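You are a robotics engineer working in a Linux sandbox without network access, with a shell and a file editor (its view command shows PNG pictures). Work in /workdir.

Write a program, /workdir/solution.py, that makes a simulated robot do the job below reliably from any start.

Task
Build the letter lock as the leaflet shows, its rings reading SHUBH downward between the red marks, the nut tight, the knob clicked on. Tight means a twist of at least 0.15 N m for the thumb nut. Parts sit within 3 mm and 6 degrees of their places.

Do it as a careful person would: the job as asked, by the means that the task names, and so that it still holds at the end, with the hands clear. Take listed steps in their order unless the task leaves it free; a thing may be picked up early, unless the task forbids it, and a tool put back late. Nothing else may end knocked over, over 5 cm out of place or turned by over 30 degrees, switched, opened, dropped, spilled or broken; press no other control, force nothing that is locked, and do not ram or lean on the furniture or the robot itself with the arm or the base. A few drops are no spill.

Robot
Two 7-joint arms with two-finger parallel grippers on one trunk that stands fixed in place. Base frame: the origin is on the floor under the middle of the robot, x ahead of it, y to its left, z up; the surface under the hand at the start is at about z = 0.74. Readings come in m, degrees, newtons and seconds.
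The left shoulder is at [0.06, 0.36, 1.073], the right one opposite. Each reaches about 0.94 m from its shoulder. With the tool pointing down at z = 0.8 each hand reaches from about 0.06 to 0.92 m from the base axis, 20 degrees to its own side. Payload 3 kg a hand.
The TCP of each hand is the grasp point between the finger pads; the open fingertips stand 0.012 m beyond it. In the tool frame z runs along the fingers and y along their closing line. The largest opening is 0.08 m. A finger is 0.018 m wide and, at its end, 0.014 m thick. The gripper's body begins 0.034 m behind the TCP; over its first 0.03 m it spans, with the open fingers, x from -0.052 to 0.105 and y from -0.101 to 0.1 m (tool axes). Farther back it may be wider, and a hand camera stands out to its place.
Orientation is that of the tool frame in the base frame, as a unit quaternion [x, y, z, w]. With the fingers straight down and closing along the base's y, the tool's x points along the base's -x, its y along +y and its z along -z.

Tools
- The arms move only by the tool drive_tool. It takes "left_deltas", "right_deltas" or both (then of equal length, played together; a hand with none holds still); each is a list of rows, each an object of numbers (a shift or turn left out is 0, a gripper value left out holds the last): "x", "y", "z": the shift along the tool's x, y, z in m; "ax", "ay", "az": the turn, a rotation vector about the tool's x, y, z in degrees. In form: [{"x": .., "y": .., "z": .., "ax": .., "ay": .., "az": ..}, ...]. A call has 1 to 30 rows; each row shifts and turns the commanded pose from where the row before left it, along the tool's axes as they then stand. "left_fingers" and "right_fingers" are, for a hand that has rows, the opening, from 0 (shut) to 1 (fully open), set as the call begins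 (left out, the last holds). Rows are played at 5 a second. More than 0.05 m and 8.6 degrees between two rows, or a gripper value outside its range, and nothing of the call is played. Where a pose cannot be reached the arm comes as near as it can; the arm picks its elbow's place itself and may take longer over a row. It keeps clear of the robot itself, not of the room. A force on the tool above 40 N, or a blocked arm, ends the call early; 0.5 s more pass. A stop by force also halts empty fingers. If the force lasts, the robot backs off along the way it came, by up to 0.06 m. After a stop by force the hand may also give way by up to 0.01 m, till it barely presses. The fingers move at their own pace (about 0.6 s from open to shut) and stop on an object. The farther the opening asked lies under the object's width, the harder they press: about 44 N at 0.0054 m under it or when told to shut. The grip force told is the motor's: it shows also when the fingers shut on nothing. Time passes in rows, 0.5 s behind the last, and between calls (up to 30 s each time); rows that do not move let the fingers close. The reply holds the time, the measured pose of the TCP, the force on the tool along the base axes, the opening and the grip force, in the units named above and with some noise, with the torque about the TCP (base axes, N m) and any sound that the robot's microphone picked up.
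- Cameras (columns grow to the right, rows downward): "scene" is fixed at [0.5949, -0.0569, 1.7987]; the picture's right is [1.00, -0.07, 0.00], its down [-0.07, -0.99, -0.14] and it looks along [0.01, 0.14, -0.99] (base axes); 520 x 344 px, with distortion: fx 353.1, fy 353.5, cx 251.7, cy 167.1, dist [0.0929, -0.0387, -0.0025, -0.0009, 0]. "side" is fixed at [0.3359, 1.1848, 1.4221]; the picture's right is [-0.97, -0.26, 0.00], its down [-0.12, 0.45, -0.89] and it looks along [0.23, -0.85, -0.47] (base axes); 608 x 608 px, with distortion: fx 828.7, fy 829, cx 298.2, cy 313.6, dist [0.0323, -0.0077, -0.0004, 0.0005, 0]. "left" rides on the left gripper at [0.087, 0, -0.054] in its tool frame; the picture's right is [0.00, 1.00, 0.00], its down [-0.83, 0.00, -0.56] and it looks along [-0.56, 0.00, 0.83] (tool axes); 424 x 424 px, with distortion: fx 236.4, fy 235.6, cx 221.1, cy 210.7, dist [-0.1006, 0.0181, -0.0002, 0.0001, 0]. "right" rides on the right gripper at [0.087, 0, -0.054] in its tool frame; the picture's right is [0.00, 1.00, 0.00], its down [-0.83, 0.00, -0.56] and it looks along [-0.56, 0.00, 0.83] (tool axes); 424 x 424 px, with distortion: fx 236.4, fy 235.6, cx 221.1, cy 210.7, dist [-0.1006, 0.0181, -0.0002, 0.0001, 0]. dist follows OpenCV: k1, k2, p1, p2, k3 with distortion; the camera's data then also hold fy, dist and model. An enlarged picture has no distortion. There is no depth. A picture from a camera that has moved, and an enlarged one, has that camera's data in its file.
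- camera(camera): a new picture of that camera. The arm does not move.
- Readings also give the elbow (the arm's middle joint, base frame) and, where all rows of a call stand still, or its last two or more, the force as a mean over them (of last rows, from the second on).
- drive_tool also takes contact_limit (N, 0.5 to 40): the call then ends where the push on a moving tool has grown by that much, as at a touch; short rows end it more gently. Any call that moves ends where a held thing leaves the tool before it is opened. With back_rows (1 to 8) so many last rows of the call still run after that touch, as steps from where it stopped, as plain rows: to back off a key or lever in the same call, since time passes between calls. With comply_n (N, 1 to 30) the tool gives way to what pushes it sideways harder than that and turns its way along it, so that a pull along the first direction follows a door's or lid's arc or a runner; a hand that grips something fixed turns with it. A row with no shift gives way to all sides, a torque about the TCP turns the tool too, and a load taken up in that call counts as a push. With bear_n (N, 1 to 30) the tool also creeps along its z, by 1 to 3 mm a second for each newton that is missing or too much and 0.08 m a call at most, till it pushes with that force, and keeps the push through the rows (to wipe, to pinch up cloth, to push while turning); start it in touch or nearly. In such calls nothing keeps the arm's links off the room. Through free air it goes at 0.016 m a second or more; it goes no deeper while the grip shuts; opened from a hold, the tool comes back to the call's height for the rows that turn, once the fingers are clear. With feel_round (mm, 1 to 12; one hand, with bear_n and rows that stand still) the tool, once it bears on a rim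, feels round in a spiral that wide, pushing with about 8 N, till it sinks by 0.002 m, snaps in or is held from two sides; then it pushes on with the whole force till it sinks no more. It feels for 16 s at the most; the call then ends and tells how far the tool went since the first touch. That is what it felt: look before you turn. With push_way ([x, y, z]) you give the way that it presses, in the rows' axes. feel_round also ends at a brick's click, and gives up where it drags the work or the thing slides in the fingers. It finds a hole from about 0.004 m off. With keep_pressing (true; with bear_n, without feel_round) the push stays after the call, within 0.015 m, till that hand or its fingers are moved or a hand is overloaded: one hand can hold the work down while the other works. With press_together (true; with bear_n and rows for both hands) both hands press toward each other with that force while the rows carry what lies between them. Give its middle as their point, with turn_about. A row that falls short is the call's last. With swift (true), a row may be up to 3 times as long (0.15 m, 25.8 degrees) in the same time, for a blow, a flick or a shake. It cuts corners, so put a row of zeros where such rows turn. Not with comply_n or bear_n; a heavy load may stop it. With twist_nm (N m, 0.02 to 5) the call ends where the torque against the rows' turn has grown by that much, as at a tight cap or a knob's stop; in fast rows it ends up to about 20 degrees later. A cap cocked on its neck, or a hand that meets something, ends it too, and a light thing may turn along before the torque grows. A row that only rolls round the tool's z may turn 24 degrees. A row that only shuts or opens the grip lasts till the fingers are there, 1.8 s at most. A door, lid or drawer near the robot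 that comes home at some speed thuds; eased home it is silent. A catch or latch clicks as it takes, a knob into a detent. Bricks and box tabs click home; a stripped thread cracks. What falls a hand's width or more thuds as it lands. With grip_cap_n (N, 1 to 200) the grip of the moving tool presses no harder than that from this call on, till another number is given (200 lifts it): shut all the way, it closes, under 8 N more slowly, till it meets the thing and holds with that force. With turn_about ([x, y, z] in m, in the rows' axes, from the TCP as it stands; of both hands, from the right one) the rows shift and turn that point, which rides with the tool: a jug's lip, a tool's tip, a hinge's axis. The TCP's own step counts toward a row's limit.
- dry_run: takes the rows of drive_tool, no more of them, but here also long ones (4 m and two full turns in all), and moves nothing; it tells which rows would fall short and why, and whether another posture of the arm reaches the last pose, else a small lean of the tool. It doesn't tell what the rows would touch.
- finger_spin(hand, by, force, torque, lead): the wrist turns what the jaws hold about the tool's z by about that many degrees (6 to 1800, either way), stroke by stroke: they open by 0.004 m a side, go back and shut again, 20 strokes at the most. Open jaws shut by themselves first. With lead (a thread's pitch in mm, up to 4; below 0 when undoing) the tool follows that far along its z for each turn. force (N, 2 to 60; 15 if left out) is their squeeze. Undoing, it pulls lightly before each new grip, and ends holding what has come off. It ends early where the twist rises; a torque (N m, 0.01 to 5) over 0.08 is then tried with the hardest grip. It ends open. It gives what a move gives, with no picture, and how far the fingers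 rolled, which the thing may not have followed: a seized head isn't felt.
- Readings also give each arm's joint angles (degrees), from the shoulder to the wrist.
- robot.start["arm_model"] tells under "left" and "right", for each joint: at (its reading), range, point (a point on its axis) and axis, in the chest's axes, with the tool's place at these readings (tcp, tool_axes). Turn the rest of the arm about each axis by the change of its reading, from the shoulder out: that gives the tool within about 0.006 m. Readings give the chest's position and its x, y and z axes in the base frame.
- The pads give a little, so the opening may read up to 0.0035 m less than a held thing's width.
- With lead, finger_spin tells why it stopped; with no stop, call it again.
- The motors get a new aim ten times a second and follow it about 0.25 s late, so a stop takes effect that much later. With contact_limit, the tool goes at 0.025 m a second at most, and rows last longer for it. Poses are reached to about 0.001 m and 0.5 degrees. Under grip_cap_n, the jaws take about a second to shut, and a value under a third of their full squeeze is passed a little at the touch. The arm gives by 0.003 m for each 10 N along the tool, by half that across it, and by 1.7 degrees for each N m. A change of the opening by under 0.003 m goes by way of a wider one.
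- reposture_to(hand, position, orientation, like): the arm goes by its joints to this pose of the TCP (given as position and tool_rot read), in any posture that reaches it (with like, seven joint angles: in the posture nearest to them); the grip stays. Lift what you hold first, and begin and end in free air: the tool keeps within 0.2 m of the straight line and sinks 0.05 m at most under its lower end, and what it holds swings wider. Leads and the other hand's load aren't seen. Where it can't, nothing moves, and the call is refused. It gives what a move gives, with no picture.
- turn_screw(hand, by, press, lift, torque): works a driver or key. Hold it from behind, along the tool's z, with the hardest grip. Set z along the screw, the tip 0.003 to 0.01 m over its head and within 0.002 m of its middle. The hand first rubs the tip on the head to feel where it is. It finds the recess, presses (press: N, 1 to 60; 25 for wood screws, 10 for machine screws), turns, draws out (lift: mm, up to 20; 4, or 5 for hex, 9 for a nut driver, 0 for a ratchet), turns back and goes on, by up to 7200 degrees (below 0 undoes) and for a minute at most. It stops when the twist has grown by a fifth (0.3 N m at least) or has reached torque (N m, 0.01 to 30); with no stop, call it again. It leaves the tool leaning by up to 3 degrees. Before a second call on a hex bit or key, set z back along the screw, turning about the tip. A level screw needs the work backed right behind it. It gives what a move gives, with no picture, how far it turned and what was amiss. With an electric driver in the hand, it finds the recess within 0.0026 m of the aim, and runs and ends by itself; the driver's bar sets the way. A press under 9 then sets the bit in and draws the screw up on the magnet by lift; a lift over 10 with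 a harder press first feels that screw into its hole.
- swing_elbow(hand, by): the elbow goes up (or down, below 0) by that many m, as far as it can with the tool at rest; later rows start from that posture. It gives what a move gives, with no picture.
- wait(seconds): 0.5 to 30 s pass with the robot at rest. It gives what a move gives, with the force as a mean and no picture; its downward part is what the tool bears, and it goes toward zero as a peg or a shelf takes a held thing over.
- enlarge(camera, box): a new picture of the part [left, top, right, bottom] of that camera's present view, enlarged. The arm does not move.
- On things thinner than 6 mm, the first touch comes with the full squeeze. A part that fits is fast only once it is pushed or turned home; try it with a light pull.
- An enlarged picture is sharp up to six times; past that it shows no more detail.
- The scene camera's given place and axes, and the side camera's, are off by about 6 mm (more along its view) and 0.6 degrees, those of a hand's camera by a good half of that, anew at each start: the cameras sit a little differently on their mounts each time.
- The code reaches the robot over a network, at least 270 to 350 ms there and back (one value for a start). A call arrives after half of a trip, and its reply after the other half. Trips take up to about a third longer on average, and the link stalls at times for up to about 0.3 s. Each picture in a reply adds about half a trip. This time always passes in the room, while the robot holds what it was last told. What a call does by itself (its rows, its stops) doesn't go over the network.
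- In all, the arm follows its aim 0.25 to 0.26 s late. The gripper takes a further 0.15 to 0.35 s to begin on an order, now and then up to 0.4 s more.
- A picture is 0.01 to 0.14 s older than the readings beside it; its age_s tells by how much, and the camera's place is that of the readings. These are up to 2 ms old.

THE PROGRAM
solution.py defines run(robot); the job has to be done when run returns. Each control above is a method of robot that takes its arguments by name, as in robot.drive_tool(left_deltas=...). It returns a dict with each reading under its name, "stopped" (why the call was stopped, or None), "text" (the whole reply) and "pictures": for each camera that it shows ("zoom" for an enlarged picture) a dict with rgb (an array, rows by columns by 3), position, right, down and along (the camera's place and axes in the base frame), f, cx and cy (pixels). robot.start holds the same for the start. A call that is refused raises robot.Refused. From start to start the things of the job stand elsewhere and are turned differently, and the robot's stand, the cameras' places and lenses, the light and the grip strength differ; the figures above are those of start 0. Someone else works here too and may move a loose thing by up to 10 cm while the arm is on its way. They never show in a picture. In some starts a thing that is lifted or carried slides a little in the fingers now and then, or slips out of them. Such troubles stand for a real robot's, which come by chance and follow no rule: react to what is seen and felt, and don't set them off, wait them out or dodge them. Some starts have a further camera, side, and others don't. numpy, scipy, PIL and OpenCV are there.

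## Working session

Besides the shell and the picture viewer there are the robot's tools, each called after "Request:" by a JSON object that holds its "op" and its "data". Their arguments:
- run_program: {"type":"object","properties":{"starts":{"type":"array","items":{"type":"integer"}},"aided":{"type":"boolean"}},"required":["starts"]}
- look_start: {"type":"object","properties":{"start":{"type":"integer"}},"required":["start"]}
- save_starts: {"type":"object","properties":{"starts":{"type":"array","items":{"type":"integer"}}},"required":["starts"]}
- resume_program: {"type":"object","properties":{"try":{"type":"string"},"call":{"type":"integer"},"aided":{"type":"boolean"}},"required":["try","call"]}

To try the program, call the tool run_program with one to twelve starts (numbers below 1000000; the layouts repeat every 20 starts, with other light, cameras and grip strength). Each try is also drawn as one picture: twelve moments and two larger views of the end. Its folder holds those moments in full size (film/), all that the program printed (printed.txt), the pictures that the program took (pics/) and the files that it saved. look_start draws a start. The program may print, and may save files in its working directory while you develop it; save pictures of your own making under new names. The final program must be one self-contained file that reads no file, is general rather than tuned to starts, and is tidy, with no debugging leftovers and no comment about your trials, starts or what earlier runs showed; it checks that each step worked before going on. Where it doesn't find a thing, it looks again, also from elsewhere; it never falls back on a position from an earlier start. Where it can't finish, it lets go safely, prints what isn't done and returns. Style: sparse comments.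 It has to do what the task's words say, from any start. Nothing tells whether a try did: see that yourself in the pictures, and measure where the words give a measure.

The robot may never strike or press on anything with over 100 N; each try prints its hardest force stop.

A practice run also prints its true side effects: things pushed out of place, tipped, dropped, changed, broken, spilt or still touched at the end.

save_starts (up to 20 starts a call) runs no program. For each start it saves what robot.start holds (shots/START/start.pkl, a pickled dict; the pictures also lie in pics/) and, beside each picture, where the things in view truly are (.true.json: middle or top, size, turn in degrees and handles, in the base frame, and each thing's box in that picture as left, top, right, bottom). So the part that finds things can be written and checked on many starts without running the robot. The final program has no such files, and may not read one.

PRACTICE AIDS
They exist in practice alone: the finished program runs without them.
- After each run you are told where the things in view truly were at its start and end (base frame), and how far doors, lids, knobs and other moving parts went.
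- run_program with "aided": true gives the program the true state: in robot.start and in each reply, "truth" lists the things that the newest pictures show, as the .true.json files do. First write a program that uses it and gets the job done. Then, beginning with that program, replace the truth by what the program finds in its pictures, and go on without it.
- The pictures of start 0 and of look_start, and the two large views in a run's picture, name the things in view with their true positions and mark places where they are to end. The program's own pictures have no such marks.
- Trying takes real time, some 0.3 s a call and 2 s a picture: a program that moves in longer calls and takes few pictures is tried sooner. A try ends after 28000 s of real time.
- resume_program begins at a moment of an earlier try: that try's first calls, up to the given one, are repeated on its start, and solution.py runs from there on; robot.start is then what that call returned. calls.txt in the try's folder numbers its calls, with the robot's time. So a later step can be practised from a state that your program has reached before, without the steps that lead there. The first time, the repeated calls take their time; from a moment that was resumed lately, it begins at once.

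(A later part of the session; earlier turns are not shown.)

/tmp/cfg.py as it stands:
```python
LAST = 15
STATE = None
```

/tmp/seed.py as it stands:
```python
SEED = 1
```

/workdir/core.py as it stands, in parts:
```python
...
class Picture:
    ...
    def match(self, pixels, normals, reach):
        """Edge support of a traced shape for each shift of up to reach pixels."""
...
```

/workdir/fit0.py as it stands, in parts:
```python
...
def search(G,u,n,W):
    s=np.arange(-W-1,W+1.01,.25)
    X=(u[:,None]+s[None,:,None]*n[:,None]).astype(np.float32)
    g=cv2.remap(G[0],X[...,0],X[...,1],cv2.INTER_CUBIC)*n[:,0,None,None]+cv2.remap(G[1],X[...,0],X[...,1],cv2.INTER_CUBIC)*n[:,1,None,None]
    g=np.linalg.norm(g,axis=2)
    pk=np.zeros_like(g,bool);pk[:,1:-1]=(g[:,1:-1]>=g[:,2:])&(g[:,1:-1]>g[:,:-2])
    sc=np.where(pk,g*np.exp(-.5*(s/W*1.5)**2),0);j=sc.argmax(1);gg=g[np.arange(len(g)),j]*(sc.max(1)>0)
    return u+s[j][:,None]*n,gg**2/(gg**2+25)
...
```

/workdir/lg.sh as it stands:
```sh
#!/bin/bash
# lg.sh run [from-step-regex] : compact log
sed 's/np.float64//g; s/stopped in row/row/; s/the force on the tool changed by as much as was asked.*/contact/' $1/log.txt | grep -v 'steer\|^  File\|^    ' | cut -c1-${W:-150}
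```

Request:
{"op": "run_program", "data": {"starts": [21,31,32,13,34,15,16,37,18,23], "aided": true}}

```text
start 21: the program ran to its end; ended at 2071 s after 784 calls; force stops 0; side effects: none; picture: runs/015_start21/film.png
truly, at the start (base frame, m): steel hub middle [0.674, 0.063, 0.764], turned -90.0 degrees; letter ring middle [0.661, -0.19, 0.763], turned -79.0 degrees; steel hub middle [0.674, 0.131, 0.764], turned -90.0 degrees; letter ring middle [0.674, -0.265, 0.763], turned 110.0 degrees; steel hub middle [0.674, 0.199, 0.764], turned -90.0 degrees; letter ring middle [0.674, -0.343, 0.763], turned -130.0 degrees; steel hub middle [0.743, 0.11, 0.764], turned 95.0 degrees; letter ring middle [0.749, -0.226, 0.763], turned 40.0 degrees; steel hub middle [0.744, 0.165, 0.764], turned -90.0 degrees; letter ring middle [0.749, -0.304, 0.763], turned -70.0 degrees; copper spacer middle [0.805, 0.18, 0.762], turned 29.0 degrees; shackle bar middle [0.834, -0.202, 0.811], turned -90.0 degrees; end plate middle [0.834, 0.1, 0.771], turned -90.0 degrees; thumb nut middle [0.834, -0.277, 0.767], turned -90.0 degrees; bar knob middle [0.832, -0.322, 0.771], turned 170.0 degrees; lock spindle middle [0.729, -0.055, 0.812], turned -90.0 degrees
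truly, at the end (base frame, m): steel hub middle [0.73, -0.037, 0.778], turned -106.0 degrees; letter ring middle [0.73, -0.037, 0.779], turned -112.0 degrees; steel hub middle [0.73, -0.037, 0.791], turned -112.0 degrees; letter ring middle [0.73, -0.037, 0.791], turned 68.0 degrees; steel hub middle [0.73, -0.037, 0.803], turned -76.0 degrees; letter ring middle [0.727, -0.081, 0.777], turned 159.0 degrees; steel hub middle [0.73, -0.037, 0.815], turned 91.0 degrees; letter ring middle [0.73, -0.037, 0.803], turned 158.0 degrees; steel hub middle [0.73, -0.038, 0.828], turned -96.0 degrees; letter ring middle [0.73, -0.037, 0.816], turned -112.0 degrees; copper spacer middle [0.805, 0.18, 0.762], turned 29.0 degrees; shackle bar middle [0.834, -0.202, 0.811], turned -90.0 degrees; end plate middle [0.834, 0.1, 0.771], turned -90.0 degrees; thumb nut middle [0.834, -0.277, 0.767], turned -90.0 degrees; bar knob middle [0.832, -0.322, 0.771], turned 170.0 degrees
hub: the left arm was stopped: the held thing left the tool (injected)
ring U: the right arm was stopped: the held thing left the tool (injected)
ring S: no ring was found
ring S: the ring cannot be reached
ring S: the ring cannot be reached
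ring S: the ring is no longer where it was seen
ring S: the left arm did not get to its place
ring S: the left arm did not get to its place
ring S: the left arm did not get to its place
ring S: the left arm did not get to its place
ring S: the left arm did not get to its place
ring S: the left arm did not get to its place
ring S: the left arm did not get to its place
ring S: the left arm did not get to its place
Trouble('the ring S could not be fitted')
784 2070.8

start 31: the program ran to its end; ended at 2186 s after 817 calls; force stops 0; side effects: none; picture: runs/015_start31/film.png
truly, at the start (base frame, m): steel hub middle [0.574, 0.063, 0.764], turned -90.0 degrees; letter ring middle [0.574, -0.187, 0.763], turned -20.0 degrees; steel hub middle [0.574, 0.131, 0.764], turned -90.0 degrees; letter ring middle [0.574, -0.265, 0.763], turned 110.0 degrees; steel hub middle [0.574, 0.199, 0.764], turned -90.0 degrees; letter ring middle [0.574, -0.343, 0.763], turned -130.0 degrees; steel hub middle [0.661, 0.111, 0.764], turned 73.0 degrees; letter ring middle [0.649, -0.226, 0.763], turned 40.0 degrees; steel hub middle [0.644, 0.165, 0.764], turned -90.0 degrees; letter ring middle [0.66, -0.31, 0.763], turned -169.0 degrees; copper spacer middle [0.694, 0.008, 0.762], turned -78.0 degrees; shackle bar middle [0.734, -0.202, 0.811], turned -90.0 degrees; end plate middle [0.734, 0.1, 0.771], turned -90.0 degrees; thumb nut middle [0.734, -0.277, 0.767], turned -90.0 degrees; bar knob middle [0.717, -0.322, 0.771], turned 92.0 degrees; lock spindle middle [0.629, -0.055, 0.812], turned -90.0 degrees
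truly, at the end (base frame, m): steel hub middle [0.628, -0.037, 0.778], turned -94.0 degrees; letter ring middle [0.628, -0.037, 0.779], turned -114.0 degrees; steel hub middle [0.629, -0.037, 0.791], turned -91.0 degrees; letter ring middle [0.629, -0.038, 0.791], turned 66.0 degrees; steel hub middle [0.629, -0.037, 0.803], turned -90.0 degrees; letter ring middle [0.629, -0.036, 0.804], turned 156.0 degrees; steel hub middle [0.628, -0.037, 0.828], turned 73.0 degrees; letter ring middle [0.628, -0.037, 0.816], turned -114.0 degrees; steel hub middle [0.628, -0.037, 0.816], turned -93.0 degrees; letter ring middle [0.628, -0.037, 0.829], turned -23.0 degrees; copper spacer middle [0.628, -0.037, 0.838], turned -79.0 degrees; shackle bar middle [0.628, -0.083, 0.813], turned -90.0 degrees; end plate middle [0.628, -0.055, 0.846], turned -91.0 degrees; thumb nut middle [0.629, -0.037, 0.859], turned 150.0 degrees; bar knob middle [0.628, -0.083, 0.864], turned 93.0 degrees
hub: the left arm was stopped: stopped in row 6 (left hand): the held thing left the tool; the commanded pose is now the measured one
spacer: the left arm was stopped: the held thing left the tool (injected)
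nut: the right arm was stopped: the held thing left the tool (injected)
nut: the left arm did not get to its place
nut: the right arm was stopped: stopped in row 4 (right hand): the held thing left the tool; the commanded pose is now the measured one
817 2185.6

start 32: the program ran to its end; ended at 1655 s after 627 calls; force stops 0; side effects: none; picture: runs/015_start32/film.png
truly, at the start (base frame, m): steel hub middle [0.674, 0.063, 0.764], turned -90.0 degrees; letter ring middle [0.665, -0.179, 0.763], turned -68.0 degrees; steel hub middle [0.674, 0.131, 0.764], turned -90.0 degrees; letter ring middle [0.674, -0.265, 0.763], turned 110.0 degrees; steel hub middle [0.674, 0.199, 0.764], turned -90.0 degrees; letter ring middle [0.667, -0.356, 0.763], turned 50.0 degrees; steel hub middle [0.744, 0.097, 0.764], turned -90.0 degrees; letter ring middle [0.749, -0.226, 0.763], turned 40.0 degrees; steel hub middle [0.744, 0.165, 0.764], turned -90.0 degrees; letter ring middle [0.749, -0.304, 0.763], turned -70.0 degrees; copper spacer middle [0.676, 0.263, 0.762], turned -16.0 degrees; shackle bar middle [0.834, -0.202, 0.811], turned -90.0 degrees; end plate middle [0.834, 0.1, 0.771], turned -90.0 degrees; thumb nut middle [0.834, -0.277, 0.767], turned -90.0 degrees; bar knob middle [0.834, -0.342, 0.771], turned -90.0 degrees; lock spindle middle [0.729, -0.055, 0.812], turned -90.0 degrees
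truly, at the end (base frame, m): steel hub middle [0.729, -0.038, 0.778], turned -101.0 degrees; letter ring middle [0.729, -0.038, 0.779], turned -112.0 degrees; steel hub middle [0.729, -0.037, 0.791], turned -112.0 degrees; letter ring middle [0.729, -0.036, 0.791], turned 68.0 degrees; steel hub middle [0.729, -0.037, 0.803], turned -89.0 degrees; letter ring middle [0.73, -0.037, 0.803], turned 157.0 degrees; steel hub middle [0.729, -0.038, 0.815], turned -91.0 degrees; letter ring middle [0.729, -0.038, 0.816], turned -113.0 degrees; steel hub middle [0.729, -0.038, 0.828], turned -90.0 degrees; letter ring middle [0.742, -0.095, 0.777], turned 55.0 degrees; copper spacer middle [0.676, 0.263, 0.762], turned -16.0 degrees; shackle bar middle [0.834, -0.202, 0.811], turned -90.0 degrees; end plate middle [0.834, 0.1, 0.771], turned -90.0 degrees; thumb nut middle [0.834, -0.277, 0.767], turned -90.0 degrees; bar knob middle [0.834, -0.342, 0.771], turned -90.0 degrees
ring S: the right arm was stopped: the held thing left the tool (injected)
ring S: the ring is no longer where it was seen
ring S: the right arm was stopped: the held thing left the tool (injected)
ring S: the left arm did not get to its place
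ring S: the left arm did not get to its place
ring S: the left arm did not get to its place
ring S: the left arm did not get to its place
ring S: the left arm did not get to its place
ring S: the left arm did not get to its place
ring S: the left arm did not get to its place
ring S: the left arm did not get to its place
ring S: the left arm did not get to its place
Trouble('the ring S could not be fitted')
627 1654.8

start 13: the program ran to its end; ended at 4523 s after 1540 calls; force stops 0; side effects: none; picture: runs/015_start13/film.png
truly, at the start (base frame, m): steel hub middle [0.574, 0.113, 0.764], turned -90.0 degrees; letter ring middle [0.574, -0.137, 0.763], turned -20.0 degrees; steel hub middle [0.574, 0.181, 0.764], turned -90.0 degrees; letter ring middle [0.574, -0.215, 0.763], turned 110.0 degrees; steel hub middle [0.574, 0.249, 0.764], turned -90.0 degrees; letter ring middle [0.574, -0.293, 0.763], turned -130.0 degrees; steel hub middle [0.644, 0.147, 0.764], turned -90.0 degrees; letter ring middle [0.649, -0.176, 0.763], turned 40.0 degrees; steel hub middle [0.644, 0.215, 0.764], turned -90.0 degrees; letter ring middle [0.649, -0.254, 0.763], turned -70.0 degrees; copper spacer middle [0.526, 0.073, 0.762], turned 5.0 degrees; shackle bar middle [0.734, -0.152, 0.811], turned -90.0 degrees; end plate middle [0.734, 0.15, 0.771], turned -90.0 degrees; thumb nut middle [0.734, -0.227, 0.767], turned -90.0 degrees; bar knob middle [0.734, -0.292, 0.771], turned -90.0 degrees; lock spindle middle [0.629, -0.005, 0.812], turned -90.0 degrees
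truly, at the end (base frame, m): steel hub middle [0.629, 0.014, 0.791], turned -126.0 degrees; letter ring middle [0.629, 0.014, 0.779], turned -113.0 degrees; steel hub middle [0.628, 0.013, 0.815], turned -92.0 degrees; letter ring middle [0.629, 0.014, 0.803], turned 158.0 degrees; steel hub middle [0.629, 0.014, 0.778], turned -90.0 degrees; letter ring middle [0.628, 0.014, 0.791], turned 68.0 degrees; steel hub middle [0.629, 0.014, 0.803], turned -83.0 degrees; letter ring middle [0.628, 0.014, 0.816], turned -112.0 degrees; steel hub middle [0.629, 0.014, 0.828], turned -89.0 degrees; letter ring middle [0.628, 0.014, 0.828], turned -22.0 degrees; copper spacer middle [0.629, 0.014, 0.838], turned 3.0 degrees; shackle bar middle [0.959, -0.007, 0.747], turned 44.0 degrees; end plate middle [0.734, 0.15, 0.771], turned -90.0 degrees; thumb nut middle [0.734, -0.227, 0.767], turned -90.0 degrees; bar knob middle [0.734, -0.292, 0.771], turned -90.0 degrees
truly, parts that move: door lever turns from 0 (shut) to 40 (open) degrees: -0 at the start, -0 to -0 on the way, -0 at the end
hub: the left arm was stopped: the held thing left the tool (injected)
hub: the left arm was stopped: the held thing left the tool (injected)
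hub: the grip on the hub failed
hub: the right arm was stopped: the held thing left the tool (injected)
bar: the right arm was stopped: the held thing left the tool (injected)
bar: no bar was found
bar: the left arm did not get to its place
bar: the left arm did not get to its place
bar: the left arm did not get to its place
bar: the left arm did not get to its place
bar: the left arm did not get to its place
bar: the left arm did not get to its place
bar: the left arm did not get to its place
bar: the left arm did not get to its place
bar: the left arm did not get to its place
bar: the left arm did not get to its place
Trouble('the bar could not be fitted')
1540 4522.6

start 34: the program ran to its end; ended at 2422 s after 968 calls; force stops 0; side effects: none; picture: runs/015_start34/film.png
truly, at the start (base frame, m): steel hub middle [0.624, 0.113, 0.764], turned -90.0 degrees; letter ring middle [0.624, -0.137, 0.763], turned -20.0 degrees; steel hub middle [0.624, 0.181, 0.764], turned -90.0 degrees; letter ring middle [0.604, -0.232, 0.763], turned -41.0 degrees; steel hub middle [0.622, 0.269, 0.764], turned 95.0 degrees; letter ring middle [0.632, -0.309, 0.763], turned -131.0 degrees; steel hub middle [0.694, 0.147, 0.764], turned -90.0 degrees; letter ring middle [0.699, -0.176, 0.763], turned 40.0 degrees; steel hub middle [0.694, 0.215, 0.764], turned -90.0 degrees; letter ring middle [0.709, -0.274, 0.763], turned -60.0 degrees; copper spacer middle [0.792, 0.354, 0.762], turned -22.0 degrees; shackle bar middle [0.784, -0.152, 0.811], turned -90.0 degrees; end plate middle [0.784, 0.15, 0.771], turned -90.0 degrees; thumb nut middle [0.784, -0.227, 0.767], turned -90.0 degrees; bar knob middle [0.784, -0.292, 0.771], turned -90.0 degrees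; lock spindle middle [0.679, -0.005, 0.812], turned -90.0 degrees
truly, at the end (base frame, m): steel hub middle [0.678, 0.013, 0.778], turned -83.0 degrees; letter ring middle [0.678, 0.013, 0.779], turned -112.0 degrees; steel hub middle [0.678, 0.012, 0.791], turned -88.0 degrees; letter ring middle [0.679, 0.013, 0.803], turned 157.0 degrees; steel hub middle [0.679, 0.013, 0.803], turned 98.0 degrees; letter ring middle [0.679, 0.012, 0.791], turned 68.0 degrees; steel hub middle [0.679, 0.013, 0.815], turned -68.0 degrees; letter ring middle [0.679, 0.013, 0.816], turned -112.0 degrees; steel hub middle [0.678, 0.013, 0.828], turned -62.0 degrees; letter ring middle [0.679, 0.013, 0.828], turned -23.0 degrees; copper spacer middle [0.667, -0.026, 0.776], turned -60.0 degrees; shackle bar middle [0.784, -0.152, 0.811], turned -90.0 degrees; end plate middle [0.784, 0.15, 0.771], turned -90.0 degrees; thumb nut middle [0.784, -0.227, 0.767], turned -90.0 degrees; bar knob middle [0.784, -0.292, 0.771], turned -90.0 degrees
hub: the left arm was stopped: the held thing left the tool (injected)
spacer: the left arm was stopped: the held thing left the tool (injected)
spacer: the spacer is no longer where it was seen
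spacer: no spacer was found
spacer: the left arm did not get to its place
spacer: the left arm did not get to its place
spacer: the left arm did not get to its place
spacer: the left arm did not get to its place
spacer: the left arm did not get to its place
spacer: the left arm did not get to its place
spacer: the left arm did not get to its place
spacer: the left arm did not get to its place
spacer: the left arm did not get to its place
Trouble('the spacer could not be fitted')
968 2421.9

start 15: the program ran to its end; ended at 3315 s after 1167 calls; force stops 0; side effects: none; picture: runs/015_start15/film.png
truly, at the start (base frame, m): steel hub middle [0.624, 0.163, 0.764], turned -90.0 degrees; letter ring middle [0.633, -0.089, 0.763], turned -89.0 degrees; steel hub middle [0.624, 0.231, 0.764], turned -90.0 degrees; letter ring middle [0.624, -0.165, 0.763], turned 110.0 degrees; steel hub middle [0.633, 0.317, 0.764], turned -165.0 degrees; letter ring middle [0.624, -0.243, 0.763], turned -130.0 degrees; steel hub middle [0.694, 0.197, 0.764], turned -90.0 degrees; letter ring middle [0.699, -0.126, 0.763], turned 40.0 degrees; steel hub middle [0.694, 0.265, 0.764], turned -90.0 degrees; letter ring middle [0.699, -0.204, 0.763], turned -70.0 degrees; copper spacer middle [0.771, 0.412, 0.762], turned 136.0 degrees; shackle bar middle [0.784, -0.102, 0.811], turned -90.0 degrees; end plate middle [0.784, 0.2, 0.771], turned -90.0 degrees; thumb nut middle [0.784, -0.177, 0.767], turned -90.0 degrees; bar knob middle [0.784, -0.242, 0.771], turned -90.0 degrees; lock spindle middle [0.679, 0.045, 0.812], turned -90.0 degrees
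truly, at the end (base frame, m): steel hub middle [0.679, 0.064, 0.791], turned -76.0 degrees; letter ring middle [0.676, 0.006, 0.777], turned -106.0 degrees; steel hub middle [0.68, 0.064, 0.778], turned -83.0 degrees; letter ring middle [0.679, 0.064, 0.803], turned 158.0 degrees; steel hub middle [0.679, 0.064, 0.803], turned -164.0 degrees; letter ring middle [0.679, 0.064, 0.791], turned 68.0 degrees; steel hub middle [0.679, 0.063, 0.815], turned -68.0 degrees; letter ring middle [0.68, 0.063, 0.779], turned -113.0 degrees; steel hub middle [0.68, 0.063, 0.828], turned -86.0 degrees; letter ring middle [0.68, 0.064, 0.816], turned -113.0 degrees; copper spacer middle [0.771, 0.412, 0.762], turned 136.0 degrees; shackle bar middle [0.784, -0.102, 0.811], turned -90.0 degrees; end plate middle [0.784, 0.2, 0.771], turned -90.0 degrees; thumb nut middle [0.784, -0.177, 0.767], turned -90.0 degrees; bar knob middle [0.784, -0.242, 0.771], turned -90.0 degrees
truly, parts that move: door lever turns from 0 (shut) to 40 (open) degrees: -0 at the start, -0 to -0 on the way, -0 at the end
hub: the left arm was stopped: the held thing left the tool (injected)
hub: the left arm was stopped: stopped in row 6 (left hand): the held thing left the tool; the commanded pose is now the measured one
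hub: the hub is no longer where it was seen
ring H: the right arm was stopped: the held thing left the tool (injected)
ring H: the right arm was stopped: stopped in row 4 (right hand): the held thing left the tool; the commanded pose is now the measured one
ring H: the right arm was stopped: the held thing left the tool (injected)
ring H: the ring cannot be reached
hub: the left arm was stopped: the held thing left the tool (injected)
hub: the left arm was stopped: stopped in row 1 (left hand): the held thing left the tool; the commanded pose is now the measured one
hub: the left arm was stopped: the held thing left the tool (injected)
hub: the left arm was stopped: stopped in row 1 (left hand): the held thing left the tool; the commanded pose is now the measured one
hub: the left arm was stopped: stopped in row 6 (left hand): the held thing left the tool; the commanded pose is now the measured one
ring S: the ring is no longer where it was seen
ring S: no ring was found
ring S: the left arm did not get to its place
ring S: the left arm did not get to its place
ring S: the grip on the ring failed
ring S: the grip on the ring failed
ring S: the ring cannot be reached
ring S: the ring cannot be reached
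ring S: the ring cannot be reached
ring S: the ring cannot be reached
ring S: the ring cannot be reached
ring S: the left arm did not get to its place
Trouble('the ring S could not be fitted')
1167 3314.8

start 16: the program ran to its end; ended at 2140 s after 805 calls; force stops 0; side effects: none; picture: runs/015_start16/film.png
truly, at the start (base frame, m): steel hub middle [0.574, 0.213, 0.764], turned -90.0 degrees; letter ring middle [0.574, -0.037, 0.763], turned -20.0 degrees; steel hub middle [0.574, 0.281, 0.764], turned -90.0 degrees; letter ring middle [0.574, -0.115, 0.763], turned 110.0 degrees; steel hub middle [0.573, 0.336, 0.764], turned -123.0 degrees; letter ring middle [0.574, -0.193, 0.763], turned -130.0 degrees; steel hub middle [0.644, 0.247, 0.764], turned -90.0 degrees; letter ring middle [0.649, -0.076, 0.763], turned 40.0 degrees; steel hub middle [0.644, 0.315, 0.764], turned -90.0 degrees; letter ring middle [0.649, -0.154, 0.763], turned -70.0 degrees; copper spacer middle [0.772, 0.273, 0.762], turned -31.0 degrees; shackle bar middle [0.734, -0.052, 0.811], turned -90.0 degrees; end plate middle [0.734, 0.25, 0.771], turned -90.0 degrees; thumb nut middle [0.75, -0.131, 0.767], turned -152.0 degrees; bar knob middle [0.734, -0.192, 0.771], turned -90.0 degrees; lock spindle middle [0.629, 0.095, 0.812], turned -90.0 degrees
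truly, at the end (base frame, m): steel hub middle [0.63, 0.113, 0.791], turned -84.0 degrees; letter ring middle [0.63, 0.113, 0.779], turned -108.0 degrees; steel hub middle [0.63, 0.113, 0.778], turned -85.0 degrees; letter ring middle [0.63, 0.113, 0.791], turned 72.0 degrees; steel hub middle [0.63, 0.113, 0.803], turned -120.0 degrees; letter ring middle [0.63, 0.113, 0.804], turned 156.0 degrees; steel hub middle [0.63, 0.113, 0.816], turned -70.0 degrees; letter ring middle [0.63, 0.113, 0.816], turned -114.0 degrees; steel hub middle [0.629, 0.113, 0.828], turned -67.0 degrees; letter ring middle [0.63, 0.113, 0.829], turned -24.0 degrees; copper spacer middle [0.629, 0.113, 0.838], turned -31.0 degrees; shackle bar middle [0.628, 0.067, 0.813], turned -168.0 degrees; end plate middle [0.629, 0.095, 0.846], turned -92.0 degrees; thumb nut middle [0.63, 0.113, 0.859], turned -172.0 degrees; bar knob middle [0.628, 0.067, 0.864], turned -87.0 degrees
hub: the left arm was stopped: stopped in row 8 (left hand): the held thing left the tool; the commanded pose is now the measured one
spacer: the left arm was stopped: the held thing left the tool (injected)
bar: the right arm was stopped: the held thing left the tool (injected)
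knob: the right arm was stopped: the held thing left the tool (injected)
knob: the right arm was stopped: the held thing left the tool (injected)
knob: the right arm was stopped: the held thing left the tool (injected)
805 2139.4

start 37: the program ran to its end; ended at 2096 s after 758 calls; force stops 0; side effects: none; picture: runs/015_start37/film.png
truly, at the start (base frame, m): steel hub middle [0.592, 0.103, 0.764], turned -45.0 degrees; letter ring middle [0.574, -0.137, 0.763], turned -20.0 degrees; steel hub middle [0.574, 0.181, 0.764], turned -90.0 degrees; letter ring middle [0.574, -0.215, 0.763], turned 110.0 degrees; steel hub middle [0.574, 0.249, 0.764], turned -90.0 degrees; letter ring middle [0.574, -0.293, 0.763], turned -130.0 degrees; steel hub middle [0.644, 0.147, 0.764], turned -90.0 degrees; letter ring middle [0.649, -0.176, 0.763], turned 40.0 degrees; steel hub middle [0.644, 0.215, 0.764], turned -90.0 degrees; letter ring middle [0.649, -0.254, 0.763], turned -70.0 degrees; copper spacer middle [0.828, -0.053, 0.744], turned 105.0 degrees; shackle bar middle [0.734, -0.152, 0.811], turned -90.0 degrees; end plate middle [0.734, 0.15, 0.771], turned -90.0 degrees; thumb nut middle [0.734, -0.227, 0.767], turned -90.0 degrees; bar knob middle [0.751, -0.277, 0.771], turned 12.0 degrees; lock spindle middle [0.629, -0.005, 0.812], turned -90.0 degrees
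truly, at the end (base frame, m): steel hub middle [0.629, 0.013, 0.778], turned -57.0 degrees; letter ring middle [0.63, 0.013, 0.779], turned -112.0 degrees; steel hub middle [0.63, 0.012, 0.803], turned -140.0 degrees; letter ring middle [0.63, 0.012, 0.804], turned 157.0 degrees; steel hub middle [0.63, 0.013, 0.791], turned -93.0 degrees; letter ring middle [0.63, 0.013, 0.791], turned 67.0 degrees; steel hub middle [0.63, 0.013, 0.816], turned -68.0 degrees; letter ring middle [0.63, 0.013, 0.816], turned -115.0 degrees; steel hub middle [0.63, 0.013, 0.828], turned -92.0 degrees; letter ring middle [0.63, 0.013, 0.829], turned -24.0 degrees; copper spacer middle [0.63, 0.013, 0.838], turned 69.0 degrees; shackle bar middle [0.628, -0.033, 0.813], turned -90.0 degrees; end plate middle [0.629, -0.005, 0.846], turned -92.0 degrees; thumb nut middle [0.63, 0.013, 0.859], turned -116.0 degrees; bar knob middle [0.628, -0.033, 0.864], turned 11.0 degrees
hub: the left arm was stopped: the held thing left the tool (injected)
hub: the grip on the hub failed
ring U: the right arm was stopped: the held thing left the tool (injected)
ring U: the right arm was stopped: the held thing left the tool (injected)
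ring H: the right arm was stopped: the held thing left the tool (injected)
ring H: the right arm was stopped: the held thing left the tool (injected)
758 2095.7

start 18: the program ran to its end; ended at 1874 s after 689 calls; force stops 0; side effects: none; picture: runs/015_start18/film.png
truly, at the start (base frame, m): steel hub middle [0.606, 0.219, 0.764], turned 140.0 degrees; letter ring middle [0.624, -0.037, 0.763], turned -20.0 degrees; steel hub middle [0.624, 0.281, 0.764], turned -90.0 degrees; letter ring middle [0.624, -0.115, 0.763], turned 110.0 degrees; steel hub middle [0.624, 0.349, 0.764], turned -90.0 degrees; letter ring middle [0.62, -0.209, 0.763], turned 105.0 degrees; steel hub middle [0.694, 0.247, 0.764], turned -90.0 degrees; letter ring middle [0.699, -0.076, 0.763], turned 40.0 degrees; steel hub middle [0.694, 0.315, 0.764], turned -90.0 degrees; letter ring middle [0.699, -0.154, 0.763], turned -70.0 degrees; copper spacer middle [0.805, 0.045, 0.762], turned -114.0 degrees; shackle bar middle [0.784, -0.052, 0.811], turned -90.0 degrees; end plate middle [0.784, 0.25, 0.771], turned -90.0 degrees; thumb nut middle [0.784, -0.127, 0.767], turned -90.0 degrees; bar knob middle [0.784, -0.192, 0.771], turned -90.0 degrees; lock spindle middle [0.679, 0.095, 0.812], turned -90.0 degrees
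truly, at the end (base frame, m): steel hub middle [0.68, 0.114, 0.791], turned 139.0 degrees; letter ring middle [0.68, 0.114, 0.779], turned -114.0 degrees; steel hub middle [0.68, 0.114, 0.778], turned -90.0 degrees; letter ring middle [0.68, 0.114, 0.791], turned 67.0 degrees; steel hub middle [0.679, 0.114, 0.828], turned -86.0 degrees; letter ring middle [0.679, 0.115, 0.804], turned 157.0 degrees; steel hub middle [0.679, 0.114, 0.803], turned -80.0 degrees; letter ring middle [0.68, 0.114, 0.816], turned -112.0 degrees; steel hub middle [0.679, 0.114, 0.816], turned -91.0 degrees; letter ring middle [0.68, 0.114, 0.829], turned -24.0 degrees; copper spacer middle [0.679, 0.114, 0.838], turned -180.0 degrees; shackle bar middle [0.678, 0.068, 0.813], turned -78.0 degrees; end plate middle [0.679, 0.096, 0.846], turned -92.0 degrees; thumb nut middle [0.679, 0.114, 0.859], turned -114.0 degrees; bar knob middle [0.678, 0.068, 0.864], turned -65.0 degrees
ring H: the left arm was stopped: the held thing left the tool (injected)
ring B: the right arm was stopped: the held thing left the tool (injected)
hub: the left arm was stopped: the held thing left the tool (injected)
plate: the left arm was stopped: the held thing left the tool (injected)
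689 1873.7

start 23: the program ran to its end; ended at 2845 s after 961 calls; force stops 0; side effects: lock ring0 was dropped, not set down; lock ring2 was dropped, not set down; lock bar was dropped, not set down; picture: runs/015_start23/film.png
truly, at the start (base frame, m): steel hub middle [0.574, 0.113, 0.764], turned -90.0 degrees; letter ring middle [0.574, -0.137, 0.763], turned -20.0 degrees; steel hub middle [0.557, 0.175, 0.764], turned 154.0 degrees; letter ring middle [0.56, -0.213, 0.763], turned -50.0 degrees; steel hub middle [0.574, 0.249, 0.764], turned -90.0 degrees; letter ring middle [0.574, -0.293, 0.763], turned -130.0 degrees; steel hub middle [0.644, 0.147, 0.764], turned -90.0 degrees; letter ring middle [0.649, -0.176, 0.763], turned 40.0 degrees; steel hub middle [0.638, 0.195, 0.764], turned 96.0 degrees; letter ring middle [0.649, -0.254, 0.763], turned -70.0 degrees; copper spacer middle [0.572, 0.003, 0.762], turned -44.0 degrees; shackle bar middle [0.734, -0.152, 0.811], turned -90.0 degrees; end plate middle [0.734, 0.15, 0.771], turned -90.0 degrees; thumb nut middle [0.734, -0.227, 0.767], turned -90.0 degrees; bar knob middle [0.734, -0.292, 0.771], turned -90.0 degrees; lock spindle middle [0.629, -0.005, 0.812], turned -90.0 degrees
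truly, at the end (base frame, m): steel hub middle [0.629, 0.013, 0.778], turned -90.0 degrees; letter ring middle [0.629, 0.013, 0.779], turned -113.0 degrees; steel hub middle [0.629, 0.013, 0.791], turned 142.0 degrees; letter ring middle [0.629, 0.013, 0.803], turned 158.0 degrees; steel hub middle [0.629, 0.013, 0.803], turned -90.0 degrees; letter ring middle [0.63, 0.013, 0.791], turned 67.0 degrees; steel hub middle [0.629, 0.013, 0.815], turned -90.0 degrees; letter ring middle [0.629, 0.014, 0.816], turned -115.0 degrees; steel hub middle [0.629, 0.013, 0.828], turned 97.0 degrees; letter ring middle [0.63, 0.014, 0.828], turned -23.0 degrees; copper spacer middle [0.63, 0.013, 0.838], turned -73.0 degrees; shackle bar middle [0.129, -0.184, 0.052], turned -80.0 degrees; end plate middle [0.734, 0.15, 0.771], turned -90.0 degrees; thumb nut middle [0.734, -0.227, 0.767], turned -90.0 degrees; bar knob middle [0.734, -0.292, 0.771], turned -90.0 degrees
hub: the hub is no longer where it was seen
ring H: the right arm was stopped: the held thing left the tool (injected)
ring B: the right arm was stopped: the held thing left the tool (injected)
bar: the bar stopped 9 mm over its seat
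bar: the left arm was stopped: the held thing left the tool (injected)
bar: the left arm did not get to its place
bar: the left arm did not get to its place
bar: the left arm did not get to its place
bar: the bar cannot be reached
bar: the left arm did not get to its place
bar: the left arm did not get to its place
bar: the left arm did not get to its place
bar: the left arm did not get to its place
bar: the left arm did not get to its place
bar: the left arm did not get to its place
Trouble('the bar could not be fitted')
961 2845.1
```

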